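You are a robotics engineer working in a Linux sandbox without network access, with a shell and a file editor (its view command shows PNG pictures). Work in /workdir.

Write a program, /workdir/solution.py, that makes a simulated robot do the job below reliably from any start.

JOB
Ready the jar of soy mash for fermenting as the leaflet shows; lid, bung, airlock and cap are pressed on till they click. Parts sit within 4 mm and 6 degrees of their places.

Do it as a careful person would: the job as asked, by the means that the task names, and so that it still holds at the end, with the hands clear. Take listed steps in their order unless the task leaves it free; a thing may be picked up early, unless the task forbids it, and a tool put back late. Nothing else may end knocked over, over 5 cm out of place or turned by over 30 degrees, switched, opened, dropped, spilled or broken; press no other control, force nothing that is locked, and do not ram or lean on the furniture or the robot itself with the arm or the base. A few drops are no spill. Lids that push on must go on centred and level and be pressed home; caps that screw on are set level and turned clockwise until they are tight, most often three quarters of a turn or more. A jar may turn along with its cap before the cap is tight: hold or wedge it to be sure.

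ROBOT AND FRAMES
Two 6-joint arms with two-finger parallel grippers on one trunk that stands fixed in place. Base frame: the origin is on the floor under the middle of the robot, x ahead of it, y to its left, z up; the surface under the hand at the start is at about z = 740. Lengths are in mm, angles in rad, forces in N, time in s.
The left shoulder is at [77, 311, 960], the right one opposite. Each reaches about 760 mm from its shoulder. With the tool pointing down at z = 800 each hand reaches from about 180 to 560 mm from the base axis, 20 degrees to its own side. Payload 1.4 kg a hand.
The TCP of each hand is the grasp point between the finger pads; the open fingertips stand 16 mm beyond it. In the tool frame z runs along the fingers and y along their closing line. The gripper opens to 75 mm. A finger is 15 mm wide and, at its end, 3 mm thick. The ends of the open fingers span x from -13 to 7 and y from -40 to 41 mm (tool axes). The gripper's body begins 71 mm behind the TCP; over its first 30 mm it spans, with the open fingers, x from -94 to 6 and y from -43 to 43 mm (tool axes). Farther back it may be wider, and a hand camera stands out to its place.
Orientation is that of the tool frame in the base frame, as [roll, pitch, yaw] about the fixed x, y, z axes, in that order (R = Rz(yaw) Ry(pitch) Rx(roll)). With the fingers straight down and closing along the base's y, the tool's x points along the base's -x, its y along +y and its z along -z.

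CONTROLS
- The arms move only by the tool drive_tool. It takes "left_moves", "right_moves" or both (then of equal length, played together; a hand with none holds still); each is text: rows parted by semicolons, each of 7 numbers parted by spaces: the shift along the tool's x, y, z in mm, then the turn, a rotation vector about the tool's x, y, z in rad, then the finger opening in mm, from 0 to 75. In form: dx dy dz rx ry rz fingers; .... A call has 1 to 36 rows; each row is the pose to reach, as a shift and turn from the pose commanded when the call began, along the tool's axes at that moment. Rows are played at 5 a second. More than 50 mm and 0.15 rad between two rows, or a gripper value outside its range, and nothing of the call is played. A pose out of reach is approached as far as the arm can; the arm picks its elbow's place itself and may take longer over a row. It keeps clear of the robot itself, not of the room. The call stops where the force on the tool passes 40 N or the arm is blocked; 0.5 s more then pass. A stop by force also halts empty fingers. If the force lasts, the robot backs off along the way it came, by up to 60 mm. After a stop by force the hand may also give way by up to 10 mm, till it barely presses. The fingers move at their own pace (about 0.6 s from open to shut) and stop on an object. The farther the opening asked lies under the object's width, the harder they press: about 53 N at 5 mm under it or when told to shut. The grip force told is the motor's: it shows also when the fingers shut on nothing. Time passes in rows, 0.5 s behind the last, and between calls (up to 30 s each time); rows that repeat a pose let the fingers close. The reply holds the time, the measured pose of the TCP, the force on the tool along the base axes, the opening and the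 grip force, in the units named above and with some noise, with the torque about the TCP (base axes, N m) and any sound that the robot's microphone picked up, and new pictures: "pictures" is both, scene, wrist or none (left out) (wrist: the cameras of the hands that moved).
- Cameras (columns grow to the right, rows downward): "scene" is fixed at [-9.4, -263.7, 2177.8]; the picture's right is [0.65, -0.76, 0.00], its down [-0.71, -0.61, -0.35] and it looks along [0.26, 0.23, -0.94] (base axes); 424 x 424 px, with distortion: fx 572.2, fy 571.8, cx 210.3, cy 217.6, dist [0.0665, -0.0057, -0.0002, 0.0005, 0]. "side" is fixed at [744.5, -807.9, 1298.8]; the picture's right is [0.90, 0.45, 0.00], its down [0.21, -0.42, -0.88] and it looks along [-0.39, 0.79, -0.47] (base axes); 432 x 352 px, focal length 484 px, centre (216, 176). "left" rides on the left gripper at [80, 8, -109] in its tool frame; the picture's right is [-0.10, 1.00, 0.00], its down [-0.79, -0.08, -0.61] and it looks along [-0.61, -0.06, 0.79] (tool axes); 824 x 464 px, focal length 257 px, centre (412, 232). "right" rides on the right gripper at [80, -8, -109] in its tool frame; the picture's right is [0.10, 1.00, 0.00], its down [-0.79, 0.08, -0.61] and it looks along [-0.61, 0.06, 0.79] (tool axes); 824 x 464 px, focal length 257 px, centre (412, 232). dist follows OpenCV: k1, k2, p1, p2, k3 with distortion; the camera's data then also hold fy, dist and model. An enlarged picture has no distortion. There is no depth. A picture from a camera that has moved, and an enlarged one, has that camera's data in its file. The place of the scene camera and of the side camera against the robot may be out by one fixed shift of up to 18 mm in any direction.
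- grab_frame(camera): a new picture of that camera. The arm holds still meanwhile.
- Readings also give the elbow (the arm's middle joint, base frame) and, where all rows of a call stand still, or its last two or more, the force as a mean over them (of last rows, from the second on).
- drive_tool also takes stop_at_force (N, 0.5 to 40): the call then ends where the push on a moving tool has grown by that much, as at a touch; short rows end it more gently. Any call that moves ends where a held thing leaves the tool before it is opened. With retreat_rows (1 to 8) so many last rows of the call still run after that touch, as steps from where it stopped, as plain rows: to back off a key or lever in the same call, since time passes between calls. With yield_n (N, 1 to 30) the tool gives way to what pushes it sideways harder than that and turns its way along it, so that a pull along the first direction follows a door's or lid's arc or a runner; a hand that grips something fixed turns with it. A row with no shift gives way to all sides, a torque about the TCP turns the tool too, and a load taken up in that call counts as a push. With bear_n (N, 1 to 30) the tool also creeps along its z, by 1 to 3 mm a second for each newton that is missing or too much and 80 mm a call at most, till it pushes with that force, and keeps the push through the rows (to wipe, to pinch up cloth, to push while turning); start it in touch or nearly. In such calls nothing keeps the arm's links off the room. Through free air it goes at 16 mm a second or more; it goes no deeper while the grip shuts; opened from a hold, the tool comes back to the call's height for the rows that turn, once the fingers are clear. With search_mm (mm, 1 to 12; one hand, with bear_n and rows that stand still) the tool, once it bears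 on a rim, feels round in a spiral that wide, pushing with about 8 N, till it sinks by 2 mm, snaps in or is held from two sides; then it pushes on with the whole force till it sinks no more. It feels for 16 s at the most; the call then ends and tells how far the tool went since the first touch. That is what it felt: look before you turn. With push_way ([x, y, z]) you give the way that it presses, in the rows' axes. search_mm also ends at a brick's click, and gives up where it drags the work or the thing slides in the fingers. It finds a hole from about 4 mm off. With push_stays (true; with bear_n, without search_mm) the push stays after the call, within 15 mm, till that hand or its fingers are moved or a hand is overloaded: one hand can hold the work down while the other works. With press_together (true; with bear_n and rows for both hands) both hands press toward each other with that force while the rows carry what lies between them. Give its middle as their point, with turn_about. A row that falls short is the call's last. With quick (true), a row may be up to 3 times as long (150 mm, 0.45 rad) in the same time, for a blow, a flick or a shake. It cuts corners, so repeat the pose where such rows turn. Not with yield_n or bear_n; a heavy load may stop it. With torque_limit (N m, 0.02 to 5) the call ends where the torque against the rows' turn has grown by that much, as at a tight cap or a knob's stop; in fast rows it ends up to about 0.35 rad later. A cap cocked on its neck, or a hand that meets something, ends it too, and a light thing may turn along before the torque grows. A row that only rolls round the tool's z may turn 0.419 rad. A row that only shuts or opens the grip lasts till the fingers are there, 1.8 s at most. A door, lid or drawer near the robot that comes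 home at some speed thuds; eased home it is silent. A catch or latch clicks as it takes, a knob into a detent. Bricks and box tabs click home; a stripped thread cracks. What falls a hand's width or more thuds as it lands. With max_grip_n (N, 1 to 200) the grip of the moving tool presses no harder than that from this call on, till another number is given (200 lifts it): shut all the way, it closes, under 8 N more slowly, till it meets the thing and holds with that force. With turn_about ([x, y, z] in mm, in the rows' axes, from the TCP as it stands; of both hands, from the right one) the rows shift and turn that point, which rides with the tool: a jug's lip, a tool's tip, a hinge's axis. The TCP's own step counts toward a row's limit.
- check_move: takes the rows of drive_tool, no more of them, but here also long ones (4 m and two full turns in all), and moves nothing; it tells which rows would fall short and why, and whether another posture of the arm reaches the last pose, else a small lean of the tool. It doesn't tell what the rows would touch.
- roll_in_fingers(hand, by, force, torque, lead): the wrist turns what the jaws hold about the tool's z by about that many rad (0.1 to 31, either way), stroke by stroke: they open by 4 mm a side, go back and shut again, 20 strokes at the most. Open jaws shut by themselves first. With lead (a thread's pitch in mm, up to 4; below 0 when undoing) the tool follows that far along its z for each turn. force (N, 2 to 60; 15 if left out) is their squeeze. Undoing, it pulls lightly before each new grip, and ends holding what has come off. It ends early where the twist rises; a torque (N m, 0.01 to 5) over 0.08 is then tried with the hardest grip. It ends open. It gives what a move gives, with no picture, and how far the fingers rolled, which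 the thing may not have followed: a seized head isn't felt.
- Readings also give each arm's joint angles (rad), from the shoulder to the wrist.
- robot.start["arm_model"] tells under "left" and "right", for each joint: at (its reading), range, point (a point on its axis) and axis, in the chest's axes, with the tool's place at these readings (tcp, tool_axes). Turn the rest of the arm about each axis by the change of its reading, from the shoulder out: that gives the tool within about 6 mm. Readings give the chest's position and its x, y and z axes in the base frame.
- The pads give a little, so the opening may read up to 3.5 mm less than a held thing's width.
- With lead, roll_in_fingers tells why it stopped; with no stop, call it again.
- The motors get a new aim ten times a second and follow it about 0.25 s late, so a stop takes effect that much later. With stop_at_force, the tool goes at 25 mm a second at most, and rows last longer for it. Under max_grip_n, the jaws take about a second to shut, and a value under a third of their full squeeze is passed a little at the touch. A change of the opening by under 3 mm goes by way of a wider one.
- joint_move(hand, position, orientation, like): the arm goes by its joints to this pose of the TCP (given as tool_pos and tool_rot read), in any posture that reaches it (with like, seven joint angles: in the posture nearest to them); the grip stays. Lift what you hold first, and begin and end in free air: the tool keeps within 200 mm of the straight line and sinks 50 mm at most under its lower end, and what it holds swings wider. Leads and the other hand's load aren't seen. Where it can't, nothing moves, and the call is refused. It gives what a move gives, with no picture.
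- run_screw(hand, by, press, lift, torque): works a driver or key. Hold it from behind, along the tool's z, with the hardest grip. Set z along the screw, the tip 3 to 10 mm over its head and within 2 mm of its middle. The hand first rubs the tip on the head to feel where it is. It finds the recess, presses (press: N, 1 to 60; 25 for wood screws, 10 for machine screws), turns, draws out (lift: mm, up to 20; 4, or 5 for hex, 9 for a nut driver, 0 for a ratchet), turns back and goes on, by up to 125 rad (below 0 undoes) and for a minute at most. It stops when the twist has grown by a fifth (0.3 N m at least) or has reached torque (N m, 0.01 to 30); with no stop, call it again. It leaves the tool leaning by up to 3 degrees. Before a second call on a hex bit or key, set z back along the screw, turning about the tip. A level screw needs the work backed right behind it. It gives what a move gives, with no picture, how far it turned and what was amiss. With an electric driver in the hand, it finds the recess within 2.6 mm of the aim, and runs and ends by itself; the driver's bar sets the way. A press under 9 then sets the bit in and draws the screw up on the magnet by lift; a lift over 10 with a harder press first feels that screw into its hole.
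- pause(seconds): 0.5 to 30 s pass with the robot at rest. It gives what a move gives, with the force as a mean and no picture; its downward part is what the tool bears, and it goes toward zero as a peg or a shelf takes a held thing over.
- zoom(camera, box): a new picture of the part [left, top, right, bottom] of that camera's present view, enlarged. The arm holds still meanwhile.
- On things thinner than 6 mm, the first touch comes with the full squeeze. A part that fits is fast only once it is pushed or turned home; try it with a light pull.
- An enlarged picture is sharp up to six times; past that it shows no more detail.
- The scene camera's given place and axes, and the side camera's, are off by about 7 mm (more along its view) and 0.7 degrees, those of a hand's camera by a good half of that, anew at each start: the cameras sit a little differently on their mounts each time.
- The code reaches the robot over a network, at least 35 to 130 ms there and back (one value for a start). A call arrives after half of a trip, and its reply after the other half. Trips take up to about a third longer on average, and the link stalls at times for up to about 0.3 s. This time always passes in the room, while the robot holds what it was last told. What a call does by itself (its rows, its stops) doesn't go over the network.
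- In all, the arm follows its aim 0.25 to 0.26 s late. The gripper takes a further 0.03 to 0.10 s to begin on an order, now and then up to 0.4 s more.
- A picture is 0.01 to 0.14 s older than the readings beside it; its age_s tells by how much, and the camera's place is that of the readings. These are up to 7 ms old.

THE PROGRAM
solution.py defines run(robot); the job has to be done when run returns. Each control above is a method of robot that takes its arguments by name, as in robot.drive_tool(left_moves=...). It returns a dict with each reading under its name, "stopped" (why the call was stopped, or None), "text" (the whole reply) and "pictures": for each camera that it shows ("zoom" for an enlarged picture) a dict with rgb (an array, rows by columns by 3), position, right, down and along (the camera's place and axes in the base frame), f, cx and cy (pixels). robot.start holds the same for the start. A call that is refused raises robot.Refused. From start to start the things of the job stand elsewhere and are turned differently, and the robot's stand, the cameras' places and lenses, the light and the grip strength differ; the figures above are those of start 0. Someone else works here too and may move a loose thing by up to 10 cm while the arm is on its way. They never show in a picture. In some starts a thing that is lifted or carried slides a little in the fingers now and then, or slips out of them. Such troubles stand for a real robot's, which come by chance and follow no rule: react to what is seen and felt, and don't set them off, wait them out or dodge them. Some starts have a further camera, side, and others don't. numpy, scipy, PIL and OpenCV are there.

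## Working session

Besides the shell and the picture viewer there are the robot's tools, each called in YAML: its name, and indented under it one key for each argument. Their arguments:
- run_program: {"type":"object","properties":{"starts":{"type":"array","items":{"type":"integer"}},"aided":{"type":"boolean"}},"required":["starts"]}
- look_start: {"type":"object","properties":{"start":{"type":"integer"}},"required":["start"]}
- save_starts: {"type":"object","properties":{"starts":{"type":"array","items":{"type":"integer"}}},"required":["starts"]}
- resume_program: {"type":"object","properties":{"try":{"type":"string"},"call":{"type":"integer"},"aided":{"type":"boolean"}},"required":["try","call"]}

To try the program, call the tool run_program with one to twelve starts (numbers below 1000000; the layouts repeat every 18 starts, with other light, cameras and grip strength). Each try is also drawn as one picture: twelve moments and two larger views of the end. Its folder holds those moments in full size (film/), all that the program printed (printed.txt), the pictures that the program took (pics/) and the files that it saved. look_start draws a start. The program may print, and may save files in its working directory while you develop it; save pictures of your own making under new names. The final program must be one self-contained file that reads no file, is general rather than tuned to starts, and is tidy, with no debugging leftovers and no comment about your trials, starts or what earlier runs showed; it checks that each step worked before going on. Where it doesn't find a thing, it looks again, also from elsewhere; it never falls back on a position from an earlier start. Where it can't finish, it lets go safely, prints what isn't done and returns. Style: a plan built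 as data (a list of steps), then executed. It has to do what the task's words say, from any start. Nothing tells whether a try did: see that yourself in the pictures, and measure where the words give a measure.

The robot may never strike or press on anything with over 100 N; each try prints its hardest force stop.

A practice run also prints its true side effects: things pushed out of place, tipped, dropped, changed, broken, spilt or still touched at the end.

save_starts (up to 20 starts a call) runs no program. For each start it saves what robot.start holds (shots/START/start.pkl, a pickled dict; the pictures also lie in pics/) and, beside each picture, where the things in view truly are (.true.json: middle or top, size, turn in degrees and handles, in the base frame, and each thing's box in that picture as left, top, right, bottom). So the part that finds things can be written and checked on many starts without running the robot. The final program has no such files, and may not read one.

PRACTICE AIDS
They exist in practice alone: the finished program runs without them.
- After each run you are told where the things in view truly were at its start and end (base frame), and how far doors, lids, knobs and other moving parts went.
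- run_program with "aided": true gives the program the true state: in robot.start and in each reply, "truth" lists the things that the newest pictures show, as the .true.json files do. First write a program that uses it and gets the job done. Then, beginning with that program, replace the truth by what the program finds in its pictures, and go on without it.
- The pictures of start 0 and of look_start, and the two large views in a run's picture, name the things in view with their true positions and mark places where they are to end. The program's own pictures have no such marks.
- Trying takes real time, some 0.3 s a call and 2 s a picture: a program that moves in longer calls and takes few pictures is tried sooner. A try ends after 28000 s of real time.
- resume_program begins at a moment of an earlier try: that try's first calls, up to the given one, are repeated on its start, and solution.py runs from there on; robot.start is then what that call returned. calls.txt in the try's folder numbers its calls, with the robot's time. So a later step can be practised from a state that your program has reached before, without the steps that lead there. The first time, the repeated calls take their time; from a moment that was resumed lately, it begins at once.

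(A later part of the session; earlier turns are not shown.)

```bash
cd /workdir; cat > seg.sh <<'EOF'
#!/bin/bash
# seg.sh run fromcall tocall [width]
awk -v a=$2 -v b=$3 '{n=substr($1,2)+0; if(n>=a&&n<=b) print}' /workdir/runs/$1/trace.txt | grep -v vsTruth | cut -c1-${4:-170}
EOF
chmod +x seg.sh; ./seg.sh 045_start181 548 571; echo; ./seg.sh 045_start190 398 462; echo; ./seg.sh 045_start192 376 418
```

```text
[548 1344] look L125 r airlock q0.96 d[ 0.1 -0.1  0.2]; cap q0.96 d[ 0.3  0.7 -0.3]; bung q0.71; float q0.80
[549 1344] look L126 l airlock q0.79 d[-0.2 -0.1  0.2]; cap q0.95 d[-0.3 -0.3  0.2]; gh post q0.74; bung q0.72; float q0.61
[549 1344]    held-vs-entry [-0.1  0.6  2.9  0.6  0. ]
[551 1353] settle n=2 [ 0.3  0.1  0.3 -0.3  0.   0.2]
[552 1353] look L127 r airlock q0.97 d[-0.1 -0.1  0.1]; cap q0.96 d[ 0.7  0.1 -0.3]; bung q0.69; float q0.80
[553 1353] look L128 l airlock q0.73 d[ 0.  0. -0.]; cap q0.85 d[-0.4 -0.4  0.3]; gh post q0.73; bung q0.72; float q0.57
[553 1353]    held-vs-entry [-0.  -0.6  2.8  0.3 -0. ]
[554 1362] dip 7.8 moved [ 0.7 -0.3 -6.7] F [-3.2 -2.4 -0.9]
[554 1362] lower True vs seat [ 0.5 -1.   6.   0.   0.6] F [-3.2 -2.4 -0.9]
[555 1363] fingers 60 -> 60.1 tool [520.  -36.5 952. ] F [2.3 0.6 0.3]
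[557 1366] fingers 75 -> 75.0 tool [520.4 -38.3 981.9] F [0.1 1.6 0.1]
[558 1366] look L129 r airlock q0.96 d[-0. -0.  0.]; cap q0.83 d[ 0.5  0.5 -1.3]; bung q0.65
[559 1366] look L130 l airlock q0.90 d[-0. -0. -0.]; cap q0.95 d[-0.6 -0.5  0.5]; bung q0.72
[559 1366] CHECK cap (5.5,) True [-0.1 -0.   1.  -0.1  0.2]
[560 1375] fingers 0 -> 0.0 tool [520.7 -38.8 981.6] F [ 1.1 -0.2  0.2]
[562 1378] settle n=1 [ 0.4  1.   1.4 -0.2 -0.2 -0. ]
[565 1382] settle n=2 [ 0.3  0.2 -1.3 -0.  -0.1  0. ]
[566 1384] dip 5.3 moved [ 0.  -0.7 -4.1] F [-2.5 -1.1  1.1]
[567 1388] press 2.5 moved [ 0.7 -0.9  1.4] F [5.3 2.9 2.3] clicked False
[568 1392] press 4 moved [ 0.8 -0.6 -0.3] F [3.7 2.8 3.8] clicked False
[569 1396] CALL drive_tool None ['heard: pop, snap']
[569 1396] press 6 moved [-0.2  0.5  0.9] F [-0.2  0.  -0.1] clicked True
[571 1399] fingers 75 -> 74.9 tool [520.7 -39.1 980.3] F [ 0.8  0.1 -0.1]
[571 1399] === STEP 9 thermometer real 2587 cpu 601
[571 1399] plan thermometer right STAGE c9.7 h28 ph-132 [ 278. -210.  787.] az81 p48 -> [ 280. -320.  764.] az90 p42

[398 867] fingers 53 -> 52.8 tool [518.5  11.6 936.1] F [ 0.4 -0.3  1.1]
[400 871] fingers 75 -> 74.5 tool [517.7   6.3 966.8] F [1.3 0.4 1.4]
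[401 871] look L071 r airlock q0.85 d[ 0.4  0.5 -2.7]; bung q0.77 d[-0.  0.  0.]
[402 871] look L072 l airlock q0.69 d[ 0.9  0.6 -1.2]; bung q0.70 d[ 0.  -0.2 -0. ]; gh post q0.95; ow post q0.80
[402 871] CHECK airlock (15.5,) True [ 1.3  1.2  1.3  1.4 -1.3]
[403 877] fingers 0 -> 0.0 tool [518.4   4.7 966.4] F [3.9 2.6 1.6]
[407 882] settle n=3 [ 0.4  1.1  0.4 -0.8 -0.6 -0.4]
[415 892] CALL drive_tool None ['heard: snap']
[420 898] settle n=12 [-0.3  0.5  0.5 -0.4 -0.2  0.1]
[421 899] dip 3.7 moved [-0.4 -1.3 -3.1] F [1.2 0.7 1.3]
[423 903] fingers 75 -> 74.8 tool [523.7   7.  966.6] F [2.6 1.6 2. ]
[423 903] === STEP 7 float real 1638 cpu 335
[423 903] plan float right final c1.6 h25 ph42 [ 399. -366.  773.] az-13 p42 -> [521.  15. 962.] az36 p42
[426 919] look L073 r float q0.89 d[0.2 0.  0.1]; gh post q0.94
[440 942] settle n=12 [ 2.9  5.3  0.1  0.1 -0.3  0.6]
[441 943] fingers 0 -> 20.5 tool [ 395.5 -373.5  772.7] F [ 0.2  1.8 -0.3]
[442 945] comes_loose True [-0.7 -3.8 16.2]
[447 962] look L074 r airlock q0.89 d[0.2 0.6 0.1]; float q0.96 d[ 7.8 -6.2 -1.4]; bung q0.78
[448 962] look L075 l airlock q0.75 d[-0.3 -0.1  0. ]; float q0.90 d[-0.8 -0.6  0.4]; gh post q0.96; bung q0.75; ow post q0.80
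[448 962]    held-vs-entry [ 2.9 -3.9 19.7  0.   0.6]
[450 971] CALL drive_tool None ['heard: pop']
[462 985] settle n=12 [ 0.1  1.3  1.4 -1.7 -0.8 -1. ]

[380 918] look L089 r airlock q0.93 d[ 0.2 -0.1  0.1]; cap q0.95 d[ 2.5  2.3 -1.2]; bung q0.74; float q0.78
[381 918] look L090 l airlock q0.82 d[-0.2 -0.2  0. ]; cap q0.93 d[-1.1 -0.6  0. ]; gh post q0.96; bung q0.78; float q0.63; ow post q0.79
[381 918]    held-vs-entry [ 1.7  0.8 24.4  1.2 -0.1]
[393 941] CALL drive_tool None ['heard: pop']
[395 943] settle n=12 [-0.2  0.7  1.5 -0.4  0.  -0.1]
[396 943] look L091 r airlock q0.96 d[ 0.1 -0.1  0.1]; cap q0.96 d[-0.4  1.3  0.1]; bung q0.73; float q0.76
[397 943] look L092 l airlock q0.89 d[-0.   0.  -0.1]; cap q0.96 d[-0.7 -0.5  0.3]; gh post q0.93; bung q0.78; float q0.83; ow post q0.76
[397 943]    held-vs-entry [-1.   0.2  1.9  0.4  0.2]
[399 950] settle n=2 [-0.  -0.3  1.1 -0.4  0.1  0.1]
[400 950] look L093 r airlock q0.95 d[ 0.  -0.   0.1]; cap q0.96 d[ 0.8 -0.3 -0.6]; bung q0.75; float q0.78
[401 950] look L094 l airlock q0.92 d[-0.   0.  -0.1]; cap q0.96 d[-0.8 -0.5  0.2]; gh post q0.92; bung q0.80; float q0.82; ow post q0.76
[401 950]    held-vs-entry [ 0.  -0.5  1.6  0.2 -0. ]
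[402 957] dip 6.6 moved [-0.5  0.1 -8.4] F [-3.7 -2.5 -0.7]
[402 957] lower True vs seat [-0.7 -0.6  3.1 -0.3  0.6] F [-3.7 -2.5 -0.7]
[403 958] fingers 61 -> 60.4 tool [487.   21.8 951.4] F [-0.2  0.5  1. ]
[405 962] fingers 75 -> 75.0 tool [485.   20.1 978.5] F [2.7 1.3 0.6]
[406 962] look L095 r airlock q0.91 d[-0. -0. -0.]; cap q0.83 d[ 0.7  0.7 -1.5]; bung q0.73
[407 962] look L096 l airlock q0.96 d[-0. -0. -0.]; cap q0.94 d[-0.7 -0.5  0.4]; gh post q0.92; bung q0.80; ow post q0.76
[407 962] CHECK cap (5.5,) True [ 0.   0.3  0.8 -0.   0.3]
[408 969] fingers 0 -> 0.1 tool [484.5  20.5 978.3] F [ 2.1  0.2 -0.2]
[409 971] settle n=0 [ 0.8  1.   1.3  0.1 -0.2  0.1]
[413 976] settle n=3 [ 0.1  0.2  1.2 -0.7  0.1 -0.3]
[414 977] dip 2.6 moved [ 3.   2.1 -0.6] F [-4.7 -2.9 -0.3]
[415 982] press 2.5 moved [-0.8  0.9  1.3] F [1.2 0.6 0.1] clicked False
[416 986] CALL drive_tool None ['heard: snap']
[416 986] press 4 moved [ 0.9 -0.3 -1.3] F [-3.6 -3.4 -2. ] clicked True
[418 989] fingers 75 -> 74.8 tool [491.2  26.8 979.2] F [1.7 2.4 2.1]
[418 989] === STEP 9 thermometer real 1896 cpu 361
[418 989] plan thermometer right final c1.4 h60 ph42 [ 291. -120.  767.] az-95 p33 -> [482. -57. 865.] az60 p42
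```

```bash
cd /workdir; awk '$1>=404 && $1<=462' runs/045_start190/kicks.txt | cut -c1-150; echo; awk '$1>=376 && $1<=414' runs/045_start192/kicks.txt | cut -c1-150; for s in 181 183 186 190 182 192; do echo $s $(grep -o "settle n=[0-9]*" runs/045_start$s/trace.txt | cut -d= -f2 | tr '\n' ' '); done
```

```text
405 r - 7.8 -1.7 -9.9 -2.2 1.7 3.0 | 4.0 -5.1 -7.0 2.8 2.3 3.3 | 18.0 29.9 38.2 13.6 14.7 19.6
406 r - 0.0 0.0 0.0 -8.0 -12.2 0.0 | -2.7 -0.3 5.3 -4.8 -12.4 -0.6 | 6.3 26.5 40.0 18.6 5.5 5.8
407 r - 0.0 -0.0 0.0 -9.2 -7.6 0.0 | -2.5 0.4 -1.5 -3.7 -11.3 -0.3 | 6.3 26.5 40.0 21.8 5.3 5.8
409 r - 0.0 0.0 0.0 -8.0 -6.3 0.0 | -1.8 0.7 4.1 -13.9 -3.0 0.2 | 6.3 26.5 40.0 26.8 1.6 5.8
410 r - 0.0 -0.0 0.0 1.7 -9.0 0.0 | -0.2 -0.8 3.3 2.5 -6.1 -0.2 | 6.3 26.5 40.0 21.5 4.9 5.8
411 r - 0.0 -3.2 0.0 -4.0 -3.6 0.0 | -1.3 -5.9 7.9 -6.8 -4.9 -1.0 | 6.3 26.5 40.0 21.8 7.7 5.8
412 r - 0.0 -0.0 0.0 -5.0 -3.2 0.0 | -1.0 1.5 -0.8 -6.7 -0.5 0.8 | 6.3 23.7 40.0 19.0 6.5 5.8
413 r - 0.0 -0.0 0.0 2.4 -5.7 0.0 | -2.1 -0.4 5.4 0.2 -6.7 -1.0 | 6.3 23.7 40.0 20.7 9.2 5.8
414 r - 0.0 -4.0 0.0 -3.1 -6.0 0.0 | -0.7 -1.2 5.5 -10.2 -8.5 -0.5 | 6.3 23.7 40.0 17.3 8.3 5.8
415 r - 0.0 -5.3 0.0 1.5 0.0 0.0 | 0.2 -5.8 8.8 0.9 2.2 0.2 | 6.3 26.5 40.0 22.9 5.7 5.8
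416 r - 0.0 -3.7 0.0 -7.9 -0.0 0.0 | -0.9 -2.6 8.5 -10.8 -0.6 -0.6 | 6.3 26.1 40.0 12.3 5.7 5.8
417 r - 0.0 -5.0 0.0 -5.6 -3.6 0.0 | -0.3 -2.2 3.7 -1.7 -0.9 1.3 | 6.3 27.1 40.0 9.4 5.7 5.8
418 r - 0.0 -4.5 0.0 -7.6 -3.2 0.0 | 0.1 -7.9 17.2 -16.3 -3.0 0.2 | 6.3 30.0 40.0 13.3 8.4 5.8
419 r - 0.0 -4.6 0.0 -8.5 0.0 0.0 | -0.2 -1.1 -2.2 -1.6 -0.2 -0.1 | 6.3 26.6 40.0 8.3 8.6 5.8
420 r - 10.6 27.0 -65.6 61.9 32.9 1.4 | 7.1 28.3 -64.8 60.6 25.6 5.4 | 18.0 26.5 40.0 23.6 14.1 19.3
429 r - 14.8 -4.5 1.6 -16.8 2.7 12.0 | 4.2 -7.8 2.6 -12.8 3.9 3.0 | 18.0 30.1 12.1 13.3 19.1 15.3
430 r - 10.6 3.4 -1.2 -4.2 -0.9 8.8 | -3.2 4.6 -10.8 14.1 -8.2 -2.4 | 18.0 25.2 40.0 17.4 8.6 20.3
431 r - 13.7 -1.2 10.0 -17.8 7.1 11.2 | 1.8 -20.8 10.7 -2.9 4.6 5.1 | 18.0 26.8 11.1 22.4 17.9 24.0
432 r - 11.9 19.6 -0.9 -15.1 1.9 6.1 | 5.5 18.1 -7.4 -8.6 8.6 1.9 | 18.0 24.0 35.0 27.4 20.4 24.0
433 r - 0.0 0.0 0.0 8.0 -20.6 0.0 | -5.6 1.5 -1.0 27.4 -16.5 -7.0 | 6.3 21.8 30.0 24.8 3.6 5.8
434 r - 8.6 -0.2 7.8 -33.4 10.3 11.5 | 2.9 -10.2 9.9 -29.7 13.7 9.5 | 18.0 21.8 10.4 32.4 15.4 24.0
435 r - 0.0 10.4 0.0 -10.1 -15.9 0.0 | -3.2 10.3 -1.6 -5.0 -11.5 -1.6 | 6.3 25.4 30.0 36.0 7.7 5.8
436 r - 0.0 -0.0 0.0 -0.0 -10.4 0.0 | -5.0 0.3 -0.8 8.5 -9.7 -2.9 | 6.3 16.8 30.0 36.0 12.1 5.8
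437 r - 0.0 -0.0 0.0 -7.6 -11.4 0.0 | -2.9 -0.7 1.5 -0.9 -7.9 -2.2 | 6.3 16.8 30.0 36.0 12.8 5.8
438 r - 0.0 0.0 0.0 -10.0 -9.9 0.0 | -4.7 -0.4 -1.6 1.2 -10.0 -6.0 | 6.3 16.8 30.0 36.0 16.3 5.8
439 r - 0.0 0.0 0.0 -7.7 -10.9 0.0 | -10.3 0.4 0.4 4.4 -12.3 -6.3 | 6.3 16.8 30.0 36.0 16.2 5.8
440 r - 31.9 -0.2 0.5 -13.4 47.9 21.4 | 18.4 -3.6 3.3 -8.7 44.9 14.0 | 18.0 16.8 8.4 36.0 12.0 24.0
451 r float 10.1 -4.0 -1.7 3.8 5.8 4.0 | 3.8 -1.1 3.3 4.4 3.7 8.9 | 18.0 13.4 30.0 19.8 15.0 24.0
452 r float 0.0 -5.3 0.0 -4.9 -14.5 0.0 | -2.1 -1.1 1.1 -8.7 -15.5 -1.5 | 6.3 16.4 35.0 36.0 14.8 5.8
453 r float 0.0 -4.7 0.0 2.2 -4.8 0.0 | -2.7 0.3 -1.6 19.6 -11.1 -0.9 | 6.3 20.6 35.0 19.2 13.8 5.8
454 r float 0.0 -4.1 0.0 -15.3 -1.7 0.0 | -2.0 -1.8 10.2 -25.4 -4.4 0.3 | 6.3 25.6 35.0 32.2 8.8 5.8
455 r float 0.0 -7.2 0.0 -0.0 -3.0 0.0 | -1.6 -7.1 18.3 -8.1 -3.3 -0.5 | 6.3 27.9 35.0 27.2 6.1 5.8
456 r float 0.0 -8.9 0.0 -9.2 -4.5 0.0 | -1.2 -8.8 9.4 -14.4 -4.7 -1.4 | 6.3 28.1 35.0 27.2 5.8 5.8
457 r float 16.1 14.5 -41.3 36.0 41.7 -1.1 | 9.3 12.0 -31.1 36.6 34.7 -4.7 | 18.0 25.4 35.0 14.2 17.0 5.8
458 r float 0.0 -0.0 0.0 -9.9 -14.1 0.0 | -3.7 -0.1 3.3 -8.8 -12.6 -0.4 | 6.3 28.2 40.0 22.2 5.6 2.1
459 r float 0.0 -3.0 0.0 -4.8 -11.5 0.0 | -1.8 -2.0 0.5 -6.3 -7.7 -0.4 | 6.3 28.2 40.0 23.3 7.1 2.1
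460 r float 0.0 -0.0 0.0 0.0 -8.9 0.0 | -1.9 -1.3 1.3 -0.7 -10.0 0.1 | 6.3 29.2 40.0 21.9 10.8 2.1
461 r float 0.0 -0.0 0.0 0.0 -4.4 0.0 | -0.6 0.2 0.0 -0.4 0.9 1.1 | 6.3 29.2 40.0 21.9 9.8 2.1
462 r float 0.0 -0.0 0.0 0.0 -6.6 0.0 | -3.4 -1.5 5.4 -1.5 -11.2 -0.4 | 6.3 29.2 40.0 21.9 14.8 2.1

384 r cap 0.0 -7.5 0.0 1.3 -7.3 0.0 | -1.2 -11.2 17.9 -14.4 -8.0 0.3 | 6.5 31.2 14.0 22.0 10.0 6.5
385 r cap 0.0 -5.3 0.0 -0.0 -0.0 0.0 | -0.2 -12.1 12.8 -7.7 0.4 -0.6 | 6.5 27.6 14.0 3.4 9.3 6.5
386 r cap 0.0 0.0 0.0 -5.0 -2.0 0.0 | -0.5 1.1 3.7 -7.1 -5.2 -0.6 | 6.5 22.6 14.0 3.4 9.3 6.5
387 r cap 0.0 -0.0 0.0 -1.3 1.4 0.0 | -1.4 0.9 -0.8 2.0 1.6 -0.2 | 6.5 22.6 14.0 1.2 9.9 6.5
388 r cap 0.0 -2.9 0.0 -2.6 -4.4 0.0 | -0.1 -2.8 5.8 -5.2 -1.3 0.6 | 6.5 22.6 14.0 4.5 6.2 6.5
389 r cap 0.0 -3.1 0.0 -2.8 -3.1 0.0 | -0.9 -3.5 8.5 -10.7 -7.9 0.6 | 6.5 22.8 14.0 1.9 9.3 6.5
390 r cap 0.0 -3.9 0.0 -0.0 2.3 0.0 | -1.1 -6.5 11.4 -8.9 -1.0 -1.9 | 6.5 22.4 14.0 0.0 9.7 6.5
391 r cap 0.0 -3.1 0.0 -1.8 -0.0 0.0 | 0.8 -5.7 11.2 -6.5 0.6 0.6 | 6.5 19.8 14.0 0.0 4.5 6.5
392 r cap 8.0 35.6 -77.6 67.5 25.0 0.9 | 6.0 19.7 -53.7 58.5 19.8 2.1 | 10.7 28.0 14.0 27.0 13.1 8.7
393 r cap 0.0 3.9 0.0 -13.2 -2.2 0.0 | -1.1 9.5 -5.5 -3.0 -1.9 -2.4 | 6.5 33.0 19.0 0.0 4.5 6.5
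394 r cap 0.0 -0.0 0.0 -5.1 -4.1 0.0 | -0.6 0.5 0.7 -4.7 -7.1 -0.6 | 6.5 17.2 19.0 5.0 4.7 6.5
395 r cap 0.0 -3.7 0.0 -2.3 3.0 0.0 | 0.0 0.2 -2.5 0.5 5.4 1.5 | 6.5 17.2 19.0 5.4 18.1 6.5
398 r cap 0.0 -0.0 0.0 -2.8 4.0 0.0 | -0.2 -0.0 0.3 0.1 4.8 -0.2 | 6.5 21.1 19.0 8.3 15.7 6.5
399 r cap 0.0 -0.0 0.0 -3.2 -1.6 0.0 | 1.2 0.2 1.0 -5.2 0.4 -0.1 | 6.5 21.1 19.0 11.2 1.7 6.5
411 r - 0.0 -0.0 0.0 -6.4 -3.4 0.0 | -0.3 1.5 0.7 -6.2 0.1 -0.4 | 6.5 21.1 19.0 9.2 3.7 6.5
412 r - 0.0 -0.0 0.0 -0.0 -4.4 0.0 | -0.0 1.2 -0.7 -1.5 -0.9 -0.1 | 6.5 21.1 19.0 9.4 7.3 6.5
413 r - 0.0 -3.4 0.0 0.0 -3.6 0.0 | -2.2 -11.1 19.8 -15.3 -8.7 -0.5 | 6.5 21.1 19.0 9.4 10.7 6.5
181 1 6 4 0 2 5 1 5 2 1 1 3 3 5 0 1 2 12 1 0 0 2 0 1 1 2 3 12 7 7 6 4 12 0 2 3 3 4 9 3 11 2 1 2 2 12 12
183 2 4 1 1 0 1 6 1 1 4 5 1 1 3 1 0 1 2 0 4 9 0 2 1 7 2 3 0 2 6 2 3 1 4 11 2 1 0 1 12 12 12 2
186 1 4 2 2 0 12 5 1 5 2 1 4 1 1 3 7 0 7 4 1 1 3 12 4 0 0 2 6 12 11 1 1 3 3 1 5 0 10 1 2 2 0 12 0 5 2
190 0 4 3 4 1 2 5 4 5 1 1 6 10 2 7 3 12 12 12 1 3 10 12 12 2 3 12 12 12 12 3 12 12 12 12 12 12 3 0 1 1 3 0 0 2 12 4 6
182 1 4 1 1 3 1 4 5 1 3 2 3 0 7 3 1 9 2 0 1 1 2 2 0 1 3 5 2 1 1 1 6 2 3 9 0 1 1 12
192 1 3 3 5 2 2 2 1 4 5 1 2 1 1 2 1 1 2 3 4 3 5 0 0 2 5 12 1 0 2 1 3 12 8 2 12 2 0 3 0 12 5
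```

```bash
cd /workdir; grep -h REFUSED runs/045_*/trace.txt | head; ls runs/045_start190 | grep -v "^L\|^S" ; sed -n '18,24p;405,408p' runs/045_start190/calls.txt | cut -c1-400; grep -c joint_move runs/045_*/calls.txt; awk '$2=="r"' runs/045_start190/kicks.txt | head -40 | cut -c1-110
```

```text
calls.txt
ck0.pkl
ck1.pkl
ck2.pkl
ck3.pkl
ck4.pkl
ck5.pkl
ck6.pkl
ck7.pkl
ck8.pkl
ck9.pkl
film
film.png
kicks.txt
pics
printed.txt
solution.py
trace.txt
18 36.4 s drive_tool
19 36.5 s zoom
20 42.8 s drive_tool
21 42.8 s zoom
22 48.1 s drive_tool
23 48.1 s zoom
24 54.9 s drive_tool
405 879.7 s drive_tool
406 880.8 s drive_tool
407 882.0 s drive_tool
408 883.8 s drive_tool
runs/045_start181/calls.txt:3
runs/045_start182/calls.txt:2
runs/045_start183/calls.txt:2
runs/045_start186/calls.txt:2
runs/045_start190/calls.txt:3
runs/045_start192/calls.txt:2
219 r - 0.0 0.0 0.0 -13.5 -15.1 0.0 | -3.1 -1.0 4.4 -11.2 -14.9 -1.3 | 6.3 19.6 14.0 12.6 9.8 8.4
220 r - 0.0 0.0 0.0 -9.4 -7.7 0.0 | 0.3 -0.8 3.6 -6.7 -1.2 0.5 | 6.3 19.6 14.0 15.0 10.0 8.4
221 r - 0.0 0.0 0.0 -8.1 -5.6 0.0 | -1.5 1.1 0.2 -3.5 -7.7 -2.0 | 6.3 19.6 14.0 17.7 15.0 8.4
222 r - 0.0 -0.0 0.0 -5.0 -0.0 0.0 | -1.4 -0.3 2.7 -6.4 -0.6 -0.1 | 6.3 19.6 14.0 22.2 12.9 8.4
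223 r - 0.0 -0.0 0.0 -2.8 -6.0 0.0 | -2.6 0.3 -1.0 0.3 -6.4 -0.5 | 6.3 19.6 14.0 20.9 12.9 8.4
224 r - 0.0 -0.0 0.0 -0.0 -7.0 0.0 | -2.5 -0.0 -0.4 1.3 -7.4 -2.2 | 6.3 19.6 14.0 24.0 12.5 8.4
225 r - 0.0 -0.0 0.0 -2.8 -7.1 0.0 | -2.6 0.1 0.6 -3.8 -9.7 -0.4 | 6.3 19.6 14.0 24.0 12.1 8.4
226 r - 18.6 2.1 -15.9 25.9 48.4 7.8 | 11.9 -0.6 -2.9 15.1 46.1 3.5 | 6.3 19.6 14.0 12.6 9.8 8.4
227 r - 0.0 -0.0 0.0 -9.5 -18.5 0.0 | -2.1 -0.1 4.0 -15.7 -14.3 -1.0 | 6.3 19.6 19.0 22.9 9.5 8.4
228 r - 0.0 -0.0 0.0 -0.0 -8.7 0.0 | -4.8 0.8 -1.4 0.5 -9.5 -0.7 | 6.3 19.6 19.0 17.9 13.6 8.4
239 r lid 0.0 -0.0 0.0 -9.2 -7.7 0.0 | -3.9 0.5 -0.5 -8.8 -7.7 -0.6 | 6.3 19.6 19.0 17.9 12.8 8.4
240 r lid 0.0 -0.0 0.0 -0.0 -9.6 0.0 | -1.9 0.2 0.4 -0.5 -13.9 0.1 | 6.3 19.6 19.0 18.3 12.9 8.4
253 r - 0.0 -2.8 0.0 -0.0 0.0 0.0 | -2.6 -1.0 2.9 1.0 0.3 0.3 | 6.3 19.6 19.0 18.3 8.6 8.4
254 r - 0.0 -3.0 0.0 -5.4 -5.7 0.0 | -0.6 0.9 0.1 -5.9 -4.4 -0.4 | 6.3 21.4 19.0 18.3 8.6 8.4
255 r - 0.0 -4.0 0.0 -0.0 -0.0 0.0 | -3.4 -0.3 -2.7 8.0 -0.7 -1.2 | 6.3 25.3 19.0 17.8 9.9 8.4
256 r - 0.0 -0.0 0.0 -5.2 -13.4 0.0 | 0.5 -1.8 4.0 -3.0 -11.7 0.4 | 6.3 29.0 19.0 17.8 9.9 8.4
257 r - 0.0 -0.0 0.0 -6.0 0.0 0.0 | -2.0 1.1 2.1 -5.2 -2.0 0.0 | 6.3 29.0 19.0 19.9 11.5 8.4
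258 r - 0.0 -4.3 0.0 -3.6 -0.0 0.0 | 0.0 -3.8 5.7 -8.8 -0.7 -0.7 | 6.3 29.0 19.0 20.8 11.5 8.4
259 r - 0.0 -3.4 0.0 -0.0 -0.0 0.0 | -0.7 -0.2 -7.2 7.5 -0.4 -0.6 | 6.3 29.6 19.0 15.8 11.5 8.4
261 r - 0.0 -0.0 0.0 -5.7 -2.4 0.0 | -0.7 -1.4 2.5 -3.2 -1.3 1.1 | 6.3 32.7 19.0 15.8 11.5 8.4
262 r - 0.0 -0.0 0.0 -5.0 -2.9 0.0 | -1.3 1.8 -2.2 -2.4 -3.8 -1.1 | 6.3 32.7 19.0 18.3 12.5 8.4
263 r - 0.0 -0.0 0.0 -0.0 -3.5 0.0 | -3.0 -1.6 3.2 -3.5 -10.0 -0.0 | 6.3 32.7 19.0 20.8 11.6 8.4
272 r - 3.6 1.2 -3.6 -18.0 -0.3 0.6 | -2.9 0.4 -3.6 -13.1 -4.5 0.4 | 11.3 22.3 19.0 20.8 6.6 12.7
273 r - 0.0 0.0 0.0 -5.1 -8.2 0.0 | -2.1 0.7 -0.2 -8.0 -7.1 0.4 | 6.3 32.7 19.0 25.7 2.4 8.4
274 r - 0.0 -0.0 0.0 3.1 -5.5 0.0 | -4.4 0.1 1.5 7.1 -4.7 0.0 | 6.3 32.7 19.0 17.6 3.4 8.4
275 r - 0.0 -0.0 0.0 -5.9 -4.6 0.0 | -3.0 0.0 -0.6 -2.6 -3.4 -0.9 | 6.3 32.7 19.0 22.9 4.3 8.4
276 r - 0.0 -0.0 0.0 -0.0 -7.8 0.0 | -5.8 -0.0 4.2 0.5 -11.4 -3.0 | 6.3 32.7 19.0 26.2 5.5 8.4
277 r - 0.0 -0.0 0.0 -9.9 -9.7 0.0 | -3.0 0.0 0.3 -2.5 -5.5 -0.9 | 6.3 32.7 19.0 26.2 1.9 8.4
278 r - 0.0 -0.0 0.0 -8.0 -11.0 0.0 | -2.5 -0.9 1.4 -5.9 -9.0 -0.6 | 6.3 32.7 19.0 31.2 6.1 8.4
279 r - 24.8 0.3 -6.1 5.8 46.8 5.2 | 17.0 0.1 -3.8 17.5 39.6 3.7 | 16.3 23.0 19.0 13.6 12.1 12.9
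280 r - 10.4 0.8 -2.8 -10.5 5.6 1.5 | 5.9 -1.1 -0.0 -8.6 7.7 2.9 | 18.0 23.1 21.3 33.2 17.1 14.4
281 r - 0.0 0.0 0.0 -7.5 -11.0 0.0 | -1.9 -0.1 2.1 -2.7 -11.9 0.1 | 6.3 32.7 24.1 35.1 8.1 8.4
282 r - 0.0 0.0 0.0 -8.5 -0.0 0.0 | -5.2 0.1 6.1 -8.2 -2.1 -1.9 | 6.3 32.7 24.1 36.0 7.2 8.4
283 r - 0.0 -0.0 0.0 -10.9 -5.5 0.0 | -2.8 -1.4 6.8 -9.7 -5.7 0.0 | 6.3 32.7 24.1 36.0 7.2 8.4
293 r bung 4.8 0.1 -8.6 -3.1 -0.0 1.2 | -0.2 1.4 1.8 -17.2 -1.9 0.9 | 18.0 25.0 24.1 36.0 7.0 13.0
294 r bung 0.0 -6.3 0.0 4.2 -12.5 0.0 | -0.6 -9.7 5.7 4.3 -11.8 0.4 | 6.3 32.7 29.1 8.6 5.2 8.4
295 r bung 0.0 0.0 0.0 -4.9 -0.0 0.0 | -3.7 -0.5 1.9 -6.5 0.0 0.3 | 6.3 29.3 29.1 31.0 5.9 8.4
296 r bung 0.0 0.0 0.0 -0.0 -11.7 0.0 | -2.6 0.9 1.8 4.6 -10.3 -2.2 | 6.3 29.3 29.1 29.4 5.9 8.4
297 r bung 0.0 -0.0 0.0 -6.6 -9.4 0.0 | -3.2 0.9 9.8 -10.4 -10.2 -1.8 | 6.3 29.3 29.1 29.4 7.4 8.4
298 r bung 0.0 -6.8 0.0 -6.1 -8.8 0.0 | -1.8 -7.8 10.8 -11.7 -10.7 -0.5 | 6.3 29.3 29.1 25.6 6.6 8.4
```

```bash
cd /workdir; cat > t27.py <<'EOF'
import glob,numpy as np,sys
np.set_printoptions(precision=1,suppress=True,linewidth=200)
for f in sorted(sum([glob.glob('runs/%s*/kicks.txt'%r) for r in sys.argv[1:]],[]),key=lambda f:f.split('_')[1]):
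    for side in 'lr':
        R=[l.split('|') for l in open(f) if l.split()[1]==side]
        if not R: continue
        st=np.array([r[0].split()[-6:] for r in R],float);go=np.array([r[1].split() for r in R],float)
        sel=(st[:,[0,2,5]]==0).all(1)
        a=sel&(st[:,1]==0);b=sel&(st[:,1]<0)
        print(f[5:17],side,'wrist-only n=%3d'%a.sum(),go[a][:,[0,1,2,5]].mean(0),'sd',go[a][:,[0,1,2,5]].std(0),' j2up n=%d'%b.sum(),go[b][:,[0,1,2]].mean(0) if b.any() else '',' j2dn',(sel&(st[:,1]>0)).sum(),'full',(~sel).sum())
EOF
python3 t27.py 037 045; sed -n 1,30p runs/045_start190/calls.txt | tr '\n' ';'
```

```text
037_start181 l wrist-only n= 44 [ 0.2 -0.1  0.1  0.1] sd [0.9 1.  3.1 0.8]  j2up n=12 [ 0.  -4.1  5.5]  j2dn 6 full 1
037_start181 r wrist-only n= 80 [-0.1  0.  -0.3 -0. ] sd [1.1 1.  3.1 1.1]  j2up n=18 [-0.2 -4.5  1.2]  j2dn 13 full 0
045_start181 l wrist-only n= 22 [ 0.6 -0.2  1.1  0.3] sd [1.1 0.7 2.9 1. ]  j2up n=4 [-0.6 -2.1 -0.7]  j2dn 2 full 0
045_start181 r wrist-only n=103 [-0.5  0.  -0.3  0.2] sd [1.  0.9 2.6 1. ]  j2up n=18 [-0.4 -4.6  1.6]  j2dn 21 full 8
045_start182 l wrist-only n= 39 [ 0.1 -0.   0.1 -0. ] sd [0.7 0.8 1.4 0.8]  j2up n=0   j2dn 0 full 0
045_start182 r wrist-only n= 47 [0.1 0.1 0.2 0.2] sd [1.  1.1 2.2 1. ]  j2up n=16 [-0.2 -3.9  1.8]  j2dn 3 full 0
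037_start183 l wrist-only n= 60 [0.  0.1 0.2 0. ] sd [0.6 0.9 2.1 0.8]  j2up n=10 [ 0.1 -2.7  1.6]  j2dn 3 full 0
037_start183 r wrist-only n= 27 [ 0.   0.1 -1.6  0.1] sd [1.  1.4 3.6 0.9]  j2up n=8 [-0.2 -2.6 -0.7]  j2dn 6 full 0
045_start183 l wrist-only n= 37 [ 0.2 -0.1  0.2  0. ] sd [0.9 0.9 2.  0.7]  j2up n=3 [ 0.8 -1.3  0.7]  j2dn 0 full 0
045_start183 r wrist-only n= 56 [-0.   0.1 -0.8  0.1] sd [0.7 1.2 2.3 0.8]  j2up n=18 [-0.2 -5.7 -0.3]  j2dn 20 full 0
037_start186 l wrist-only n= 22 [ 0.1 -0.   1.   0.2] sd [0.7 0.8 2.1 0.9]  j2up n=7 [ 0.2 -1.8 -0.7]  j2dn 1 full 1
037_start186 r wrist-only n= 68 [ 0.1  0.2 -0.9 -0.1] sd [0.8 1.4 3.  0.8]  j2up n=6 [ 0.6 -2.1 -4.8]  j2dn 3 full 2
045_start186 l wrist-only n= 31 [ 0.2 -0.1  0.4  0.2] sd [0.8 1.  2.8 0.7]  j2up n=5 [ 0.4 -4.2  2.6]  j2dn 4 full 0
045_start186 r wrist-only n= 82 [ 0.1  0.2 -1.1  0. ] sd [0.8 1.1 2.6 1. ]  j2up n=14 [-0.1 -3.7  0.3]  j2dn 23 full 3
037_start188 l wrist-only n= 33 [-0.   0.   0.6 -0. ] sd [0.6 1.1 2.4 0.7]  j2up n=12 [-0.1 -3.1  3.4]  j2dn 3 full 0
037_start188 r wrist-only n= 60 [ 0.  -0.   0.1  0.1] sd [1.  0.9 1.5 1. ]  j2up n=7 [-0.3 -3.1  1.5]  j2dn 0 full 0
037_start190 l wrist-only n= 35 [ 0.   0.1  0.4 -0. ] sd [0.9 1.  1.9 0.7]  j2up n=10 [-0.  -3.2  0.5]  j2dn 0 full 0
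037_start190 r wrist-only n= 26 [ 0.   0.2 -0.4 -0.2] sd [1.  1.1 2.6 1. ]  j2up n=6 [ 1.  -3.8  1.5]  j2dn 3 full 0
045_start190 l wrist-only n= 42 [ 0.2 -0.  -0.1  0. ] sd [1.  1.  1.9 1.1]  j2up n=7 [ 0.2 -4.8  0.4]  j2dn 14 full 2
045_start190 r wrist-only n=116 [-2.4  0.   1.6 -1.1] sd [2.2 0.9 2.8 2.4]  j2up n=63 [-1.8 -3.9  5. ]  j2dn 7 full 41
045_start192 l wrist-only n= 30 [-0.3  0.  -0.4 -0.1] sd [1.  0.7 1.4 1. ]  j2up n=0   j2dn 0 full 1
045_start192 r wrist-only n= 66 [ 0.1  0.2  0.4 -0. ] sd [1.  0.8 2.1 0.7]  j2up n=32 [-0.2 -4.9  7. ]  j2dn 4 full 3
037_start194 l wrist-only n= 22 [ 0.   0.2 -0.2  0.3] sd [0.8 0.6 1.5 0.8]  j2up n=0   j2dn 0 full 0
037_start194 r wrist-only n= 54 [-0.1  0.1 -0.1 -0.1] sd [0.9 0.8 1.8 0.8]  j2up n=8 [-0.2 -4.   2. ]  j2dn 22 full 4
1 0.9 s joint_move;2 2.6 s drive_tool;3 3.4 s joint_move;4 5.0 s drive_tool;5 5.0 s grab_frame;6 5.0 s zoom;7 5.1 s zoom;8 5.2 s zoom;9 5.3 s zoom;10 5.4 s zoom;11 5.5 s zoom;12 5.6 s zoom;13 5.7 s zoom;14 5.7 s zoom;15 5.8 s zoom;16 5.9 s zoom;17 32.7 s zoom;18 36.4 s drive_tool;19 36.5 s zoom;20 42.8 s drive_tool;21 42.8 s zoom;22 48.1 s drive_tool;23 48.1 s zoom;24 54.9 s drive_tool;25 54.9 s zoom;26 58.4 s drive_tool;27 58.5 s zoom;28 65.4 s drive_tool;29 65.5 s zoom;30 70.9 s drive_tool;
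```

```bash
cd /workdir; ./seg.sh 045_start181 128 215 200 | grep -v "settle\|fingers 75"; cat ev.sh
```

```text
[128 311] look L034 r g plate q0.69 d[-0.1 -0.   0. ];  weight q0.58 d[ 0.  -0.  -0.1]
[128 311] CHECK second weight () True [-0.7 -0.1 -0.8 -0.3 -0.3]
[128 311] === STEP 3 sealing ring real 570 cpu 121
[128 311] plan sealing ring left final c2.1 h12 ph36 [563. 169. 770.] az-16 p36 -> [540.  15. 878.] az-24 p36
[130 324] look L035 l ng ring q0.73 d[-0.1  0.  -0. ]
[135 339] fingers 0 -> 5.0 tool [562.7 169.2 770.6] F [0.4 0.6 0. ]
[136 341] comes_loose True [-0.7 -0.2 14.5]
[138 345] CALL drive_tool stopped in row 1 (left hand): the held thing left the tool; the commanded pose is now the measured one ['stopped in row 1 (left hand): the held thing left the tool; the comma
[138 345] SETBACK the left arm did not get there (stopped in row 1 (left hand): the held thing left the tool; the commanded pose is now the measured one)
[139 346] fingers 0 -> 0.0 tool [560.6 170.5 807.9] F [-1.   0.7  0.7]
[140 347] fingers 8 -> 8.1 tool [560.8 170.4 807.8] F [-1.3 -0.2  1. ]
[155 364] jar_in_place True
[155 364] survey S036 missing []
[155 364] === STEP 3 sealing ring real 667 cpu 155
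[155 364] plan sealing ring left final c2.6 h12 ph36 [532. 170. 770.] az25 p36 -> [508.  15. 878.] az12 p36
[157 394] look L037 l ng ring q0.77 d[  8.2 -28.5  33.9]
[157 394] SETBACK the sealing ring cannot be taken as it lies
[170 416] jar_in_place True
[170 416] survey S038 missing []
[170 416] === STEP 3 sealing ring real 762 cpu 189
[170 416] plan sealing ring left final c2.4 h12 ph36 [551. 242. 770.] az-3 p36 -> [508.  15. 878.] az12 p36
[172 445] look L039 l ng ring q0.74 d[-0.8  0.5  8.9]
[172 445] SETBACK the sealing ring cannot be taken as it lies
[185 467] jar_in_place True
[185 467] survey S040 missing ['sealing ring']
[185 467] === STEP 3 sealing ring real 857 cpu 227
[188 507] look L041 r jar q0.67 d[ 0.1 -0.1 -0.1]; ng ring q0.50 d[-0.5 -0.4 -4.8]; g plate q0.73; sleeve q0.87;  weight q0.74
[189 507] look L042 l jar q0.63 d[-0. -0.  0.]; ng ring q0.55 d[ 0.7  1.  -1.9]; g plate q0.62; airlock q0.81;  weight q0.88; gh post q0.71; bung q0.90; ow post q0.81
[190 507] look L043 l jar q0.65 d[-0.   0.1 -0. ]; !ng ring q0.40 d[0. 0. 0.]; g plate q0.66; airlock q0.93;  weight q0.93; gh post q0.89; cap q0.76; bung q0.90; float q0.75; ow post q0.80
[191 507] look L044 r jar q0.68 d[ 0. -0. -0.]; ng ring q0.40 d[ 0.5 -0.3 -0.1]; g plate q0.75; sleeve q0.85;  weight q0.80
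[191 507] CHECK sealing ring () False unseen
[198 534] survey S045 missing []
[198 534] plan sealing ring left final c2.6 h12 ph36 [578. 240. 770.] az-42 p36 -> [508.  15. 878.] az12 p36
[200 545] look L046 l ng ring q0.78 d[ 3.7 -4.3 -0.2]
[204 560] fingers 0 -> 5.0 tool [580.6 235.8 770.5] F [ 0.5  0.6 -0.4]
[205 562] comes_loose True [-1.2  0.6 11.2]
[209 579] look L047 l jar q0.71 d[-0.8 -0.   0.2]; ng ring q0.72 d[ 0.2 -1.2 -1.8]; lid q0.86; sleeve q0.83
[210 579] look L048 r jar q0.69 d[ 1.   0.3 -0.3]; ng ring q0.78 d[0.1 0.1 0.7]; g plate q0.62; sleeve q0.90;  weight q0.73
[210 579]    held-vs-entry [-1.4  0.5 14.5  0.4  1.4]
[214 590] look L049 l jar q0.69 d[-0.7 -0.2  0.2]; ng ring q0.71 d[-0.1  0.2 -0.9]; g plate q0.73; sleeve q0.83
[215 590] look L050 r jar q0.68 d[ 0.5 -0.1 -0.2]; ng ring q0.71 d[-0.4  0.   0.1]; g plate q0.64; sleeve q0.90
[215 590]    held-vs-entry [-0.4  0.3  1.9  0.2  0.2]
#!/bin/bash
# ev.sh run : key events
grep -E "=== STEP|SETBACK|heard|CHECK.*False|lower False|END|Traceback|REFUSED" /workdir/runs/$1/trace.txt | sed -E "s/CALL drive_tool //; s/=== STEP/S/; s/ cpu [0-9]+//" | cut -c1-${2:-90} | tr '\n' '|' ; echo
```

```bash
cd /workdir; python3 - <<'EOF'
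import cv2,numpy as np
r='runs/045_start181/'
a=[cv2.resize(cv2.imread(r+f),(618,348)) for f in('L037.jpg','L039.jpg','L046.jpg')]
s=[cv2.imread(r+f) for f in('S036.jpg','S038.jpg','S040.jpg')];print(s[0].shape)
h,w=s[0].shape[:2]
s=[i[int(h*.05):int(h*.05)+500,int(w*.12):int(w*.12)+618] for i in s]
cv2.imwrite('/tmp/a.png',np.vstack([np.hstack(a),np.hstack(s)]))
EOF
```

```text
(1235, 787, 3)
```

View /tmp/a.png

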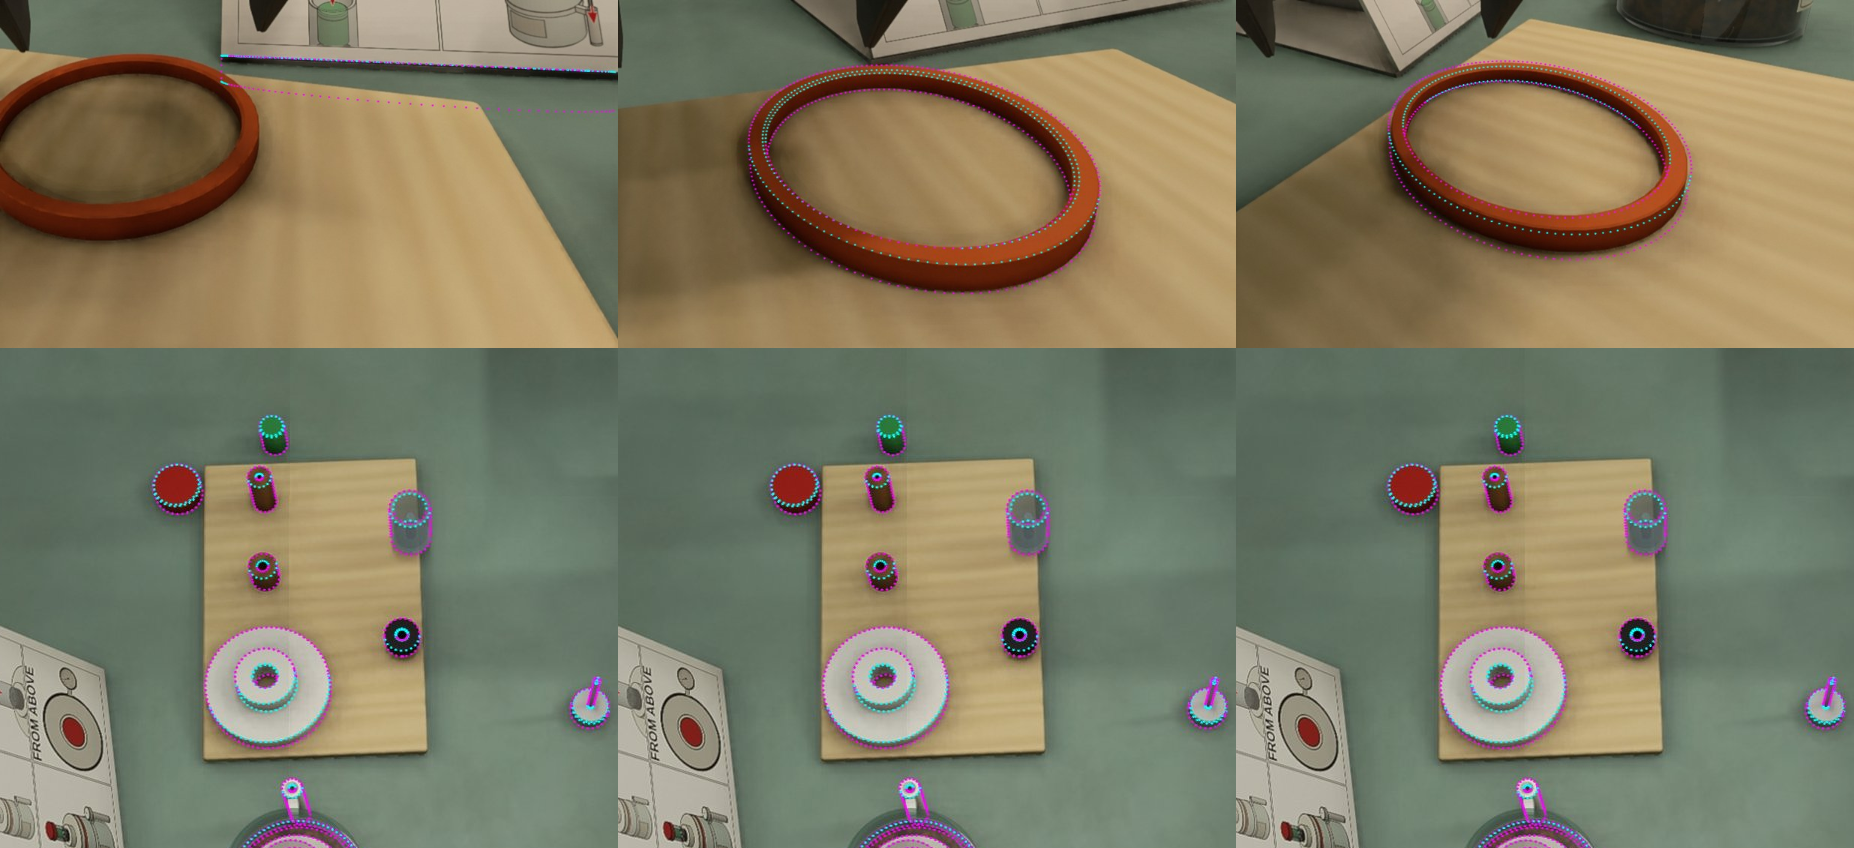

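```bash
cd /workdir; ./seg.sh 045_start181 325 408 120 | grep -v "look L\|fingers 75"; grep -n "plan\|lower\|CHECK" runs/045_start183/trace.txt | tail -12 | cut -c1-170
```

```text
[326 871]    held-vs-entry [-0.1 -6.2 27.7 -5.6  6.4]
[328 880] settle n=0 [-0.1  0.3 -0.5  0.2  0.   0.1]
[330 880]    held-vs-entry [ 0.3 -0.3  4.6 -0.1 -0.2]
[331 888] dip 8.0 moved [-0.1 -0.4 -2.8] F [0.4 0.  1.7]
[332 890] dip 8.0 moved [-0.   1.4 -0.5] F [-2.6 -0.7  2.6]
[333 892] dip 8.0 moved [ 0.9  0.4 -0.1] F [-5.7 -3.   1.9]
[333 892] lower False vs seat [ 0.6  0.8 21.1 -0.4  0.3] F [-5.7 -3.   1.9]
[334 894] comes_loose True [-0.1 -0.9 13.6]
[337 895]    held-vs-entry [-1.6 -2.   4.1 -0.6  0.7]
[338 902] settle n=1 [-0.1 -0.3 -1.1  0.1 -0.3 -0.3]
[340 902]    held-vs-entry [ 0.3  0.4  4.6 -0.2  0.4]
[341 909] dip 8.0 moved [ 0.2 -0.3 -2.8] F [-1.2 -1.   3. ]
[342 911] dip 8.0 moved [ 0.7  0.2 -0.5] F [-4.6 -2.4  2.1]
[343 913] dip 8.0 moved [ 0.3  0.1 -0.1] F [-4.9 -2.9  1.2]
[343 913] lower False vs seat [ 0.9  0.1 21.2 -0.4  0.9] F [-4.9 -2.9  1.2]
[344 915] comes_loose True [-0.4 -0.4 12.8]
[347 916]    held-vs-entry [-1.9 -1.9  5.7 -0.3  0.7]
[348 923] settle n=1 [ 0.1  0.  -2.1 -0.  -0.4 -0.2]
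[350 923]    held-vs-entry [ 0.3 -0.7  5.2  0.   0.4]
[352 931] settle n=2 [ 0.1  0.4 -0.6 -0.2 -0.7 -0. ]
[354 931]    held-vs-entry [-0.8  0.3  3.5  0.   0.8]
[357 939] settle n=3 [-0.3  0.1 -0.5 -0.2 -0.6 -0.1]
[359 939]    held-vs-entry [0.2 0.1 3.3 0.3 0.8]
[360 946] dip 8.0 moved [-0.   0.3 -1.5] F [-0.9 -0.3  1.8]
[361 948] dip 8.0 moved [-0.   0.5 -0.3] F [-4.4 -1.4  1.8]
[362 950] dip 8.0 moved [ 0.4 -0.1 -0. ] F [-4.8 -3.   1.5]
[362 950] lower False vs seat [ 0.4  0.8 21.5  0.3  0.9] F [-4.8 -3.   1.5]
[363 952] comes_loose True [ 0.3  0.2 14.2]
[366 954]    held-vs-entry [ 0.1 -2.6  4.8 -0.2  0.6]
[378 974] settle n=12 [-1.7  0.6  0.  -0.6 -0.3 -0. ]
[380 974]    held-vs-entry [ 1.5 -0.3  3.   0.5  0.3]
[387 986] settle n=7 [ 0.2  0.1 -0.  -0.9 -0.8 -0.5]
[389 986]    held-vs-entry [-1.1  1.3  3.2  0.9  0.9]
[396 999] settle n=7 [ 0.2 -0.  -0.1 -0.8 -0.9  0.2]
[398 999]    held-vs-entry [-0.6  0.5  3.   0.9  1. ]
[399 1007] dip 8.0 moved [ 0.4 -0.3 -1.5] F [-6.9 -2.9  0.4]
[400 1009] dip 8.0 moved [ 0.1  0.5 -0.1] F [-5.3 -3.3  1.7]
[401 1011] dip 8.0 moved [ 0.6 -0.1  0.5] F [-3.1 -1.3  1.3]
[401 1011] lower False vs seat [ 0.4  0.8 21.8  1.1  1.1] F [-3.1 -1.3  1.3]
[402 1013] comes_loose True [-0.3 -0.2 14.2]
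[405 1014]    held-vs-entry [ 1.5 -4.7  7.1 -0.2  0.3]
[405 1014] SETBACK the airlock does not go in
[407 1023] fingers 0 -> 32.5 tool [518.4 -43.2 951.9] F [-3.4 -1.2 -2.1]
[408 1025] comes_loose True [-0.8 -0.5 13.5]
277:[287 674] CHECK airlock (15.5,) True [0.3 0.3 1.1 0.2 0. ]
286:[297 696] plan float left final c1.3 h25 ph42 [464. -31. 773.] az-52 p42 -> [550.  75. 963.] az-24 p42
317:[333 790] lower True vs seat [-0.6 -0.5 28.1  0.9  0.8] F [-2.7  0.7 -0.4]
324:[338 794] CHECK float () True [ 0.1 -1.   0.6 -0.   0.3]
326:[338 794] plan cap right final c3.4 h12 ph48 [ 396. -308.  759.] az-2 p48 -> [549.  69. 950.] az36 p48
357:[380 916] lower True vs seat [-0.4  1.4  5.5 -1.   1. ] F [-5.1 -4.7 -0.6]
364:[385 920] CHECK cap (5.5,) True [-0.1 -0.1  0.8  0.1  0.1]
373:[393 941] plan thermometer right final c7.6 h60 ph66 [ 629. -311.  773.] az55 p30 -> [561. -12. 862.] az60 p66
376:[396 956] plan thermometer right STAGE c10.7 h28 ph96 [ 627. -339.  775.] az21 p13 -> [ 264. -308.  767.] az60 p6
384:[411 1035] plan thermometer right final c2.1 h60 ph48 [ 282. -274.  762.] az-120 p42 -> [562. -10. 864.] az60 p48
414:[471 1156] lower True vs seat [0.3 1.  0.7 0.4 0.1] F [-4.6 -1.4 -0.5]
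421:[476 1161] CHECK thermometer () True [-0.9 -1.3  0.9 -0.8  0.8]
```

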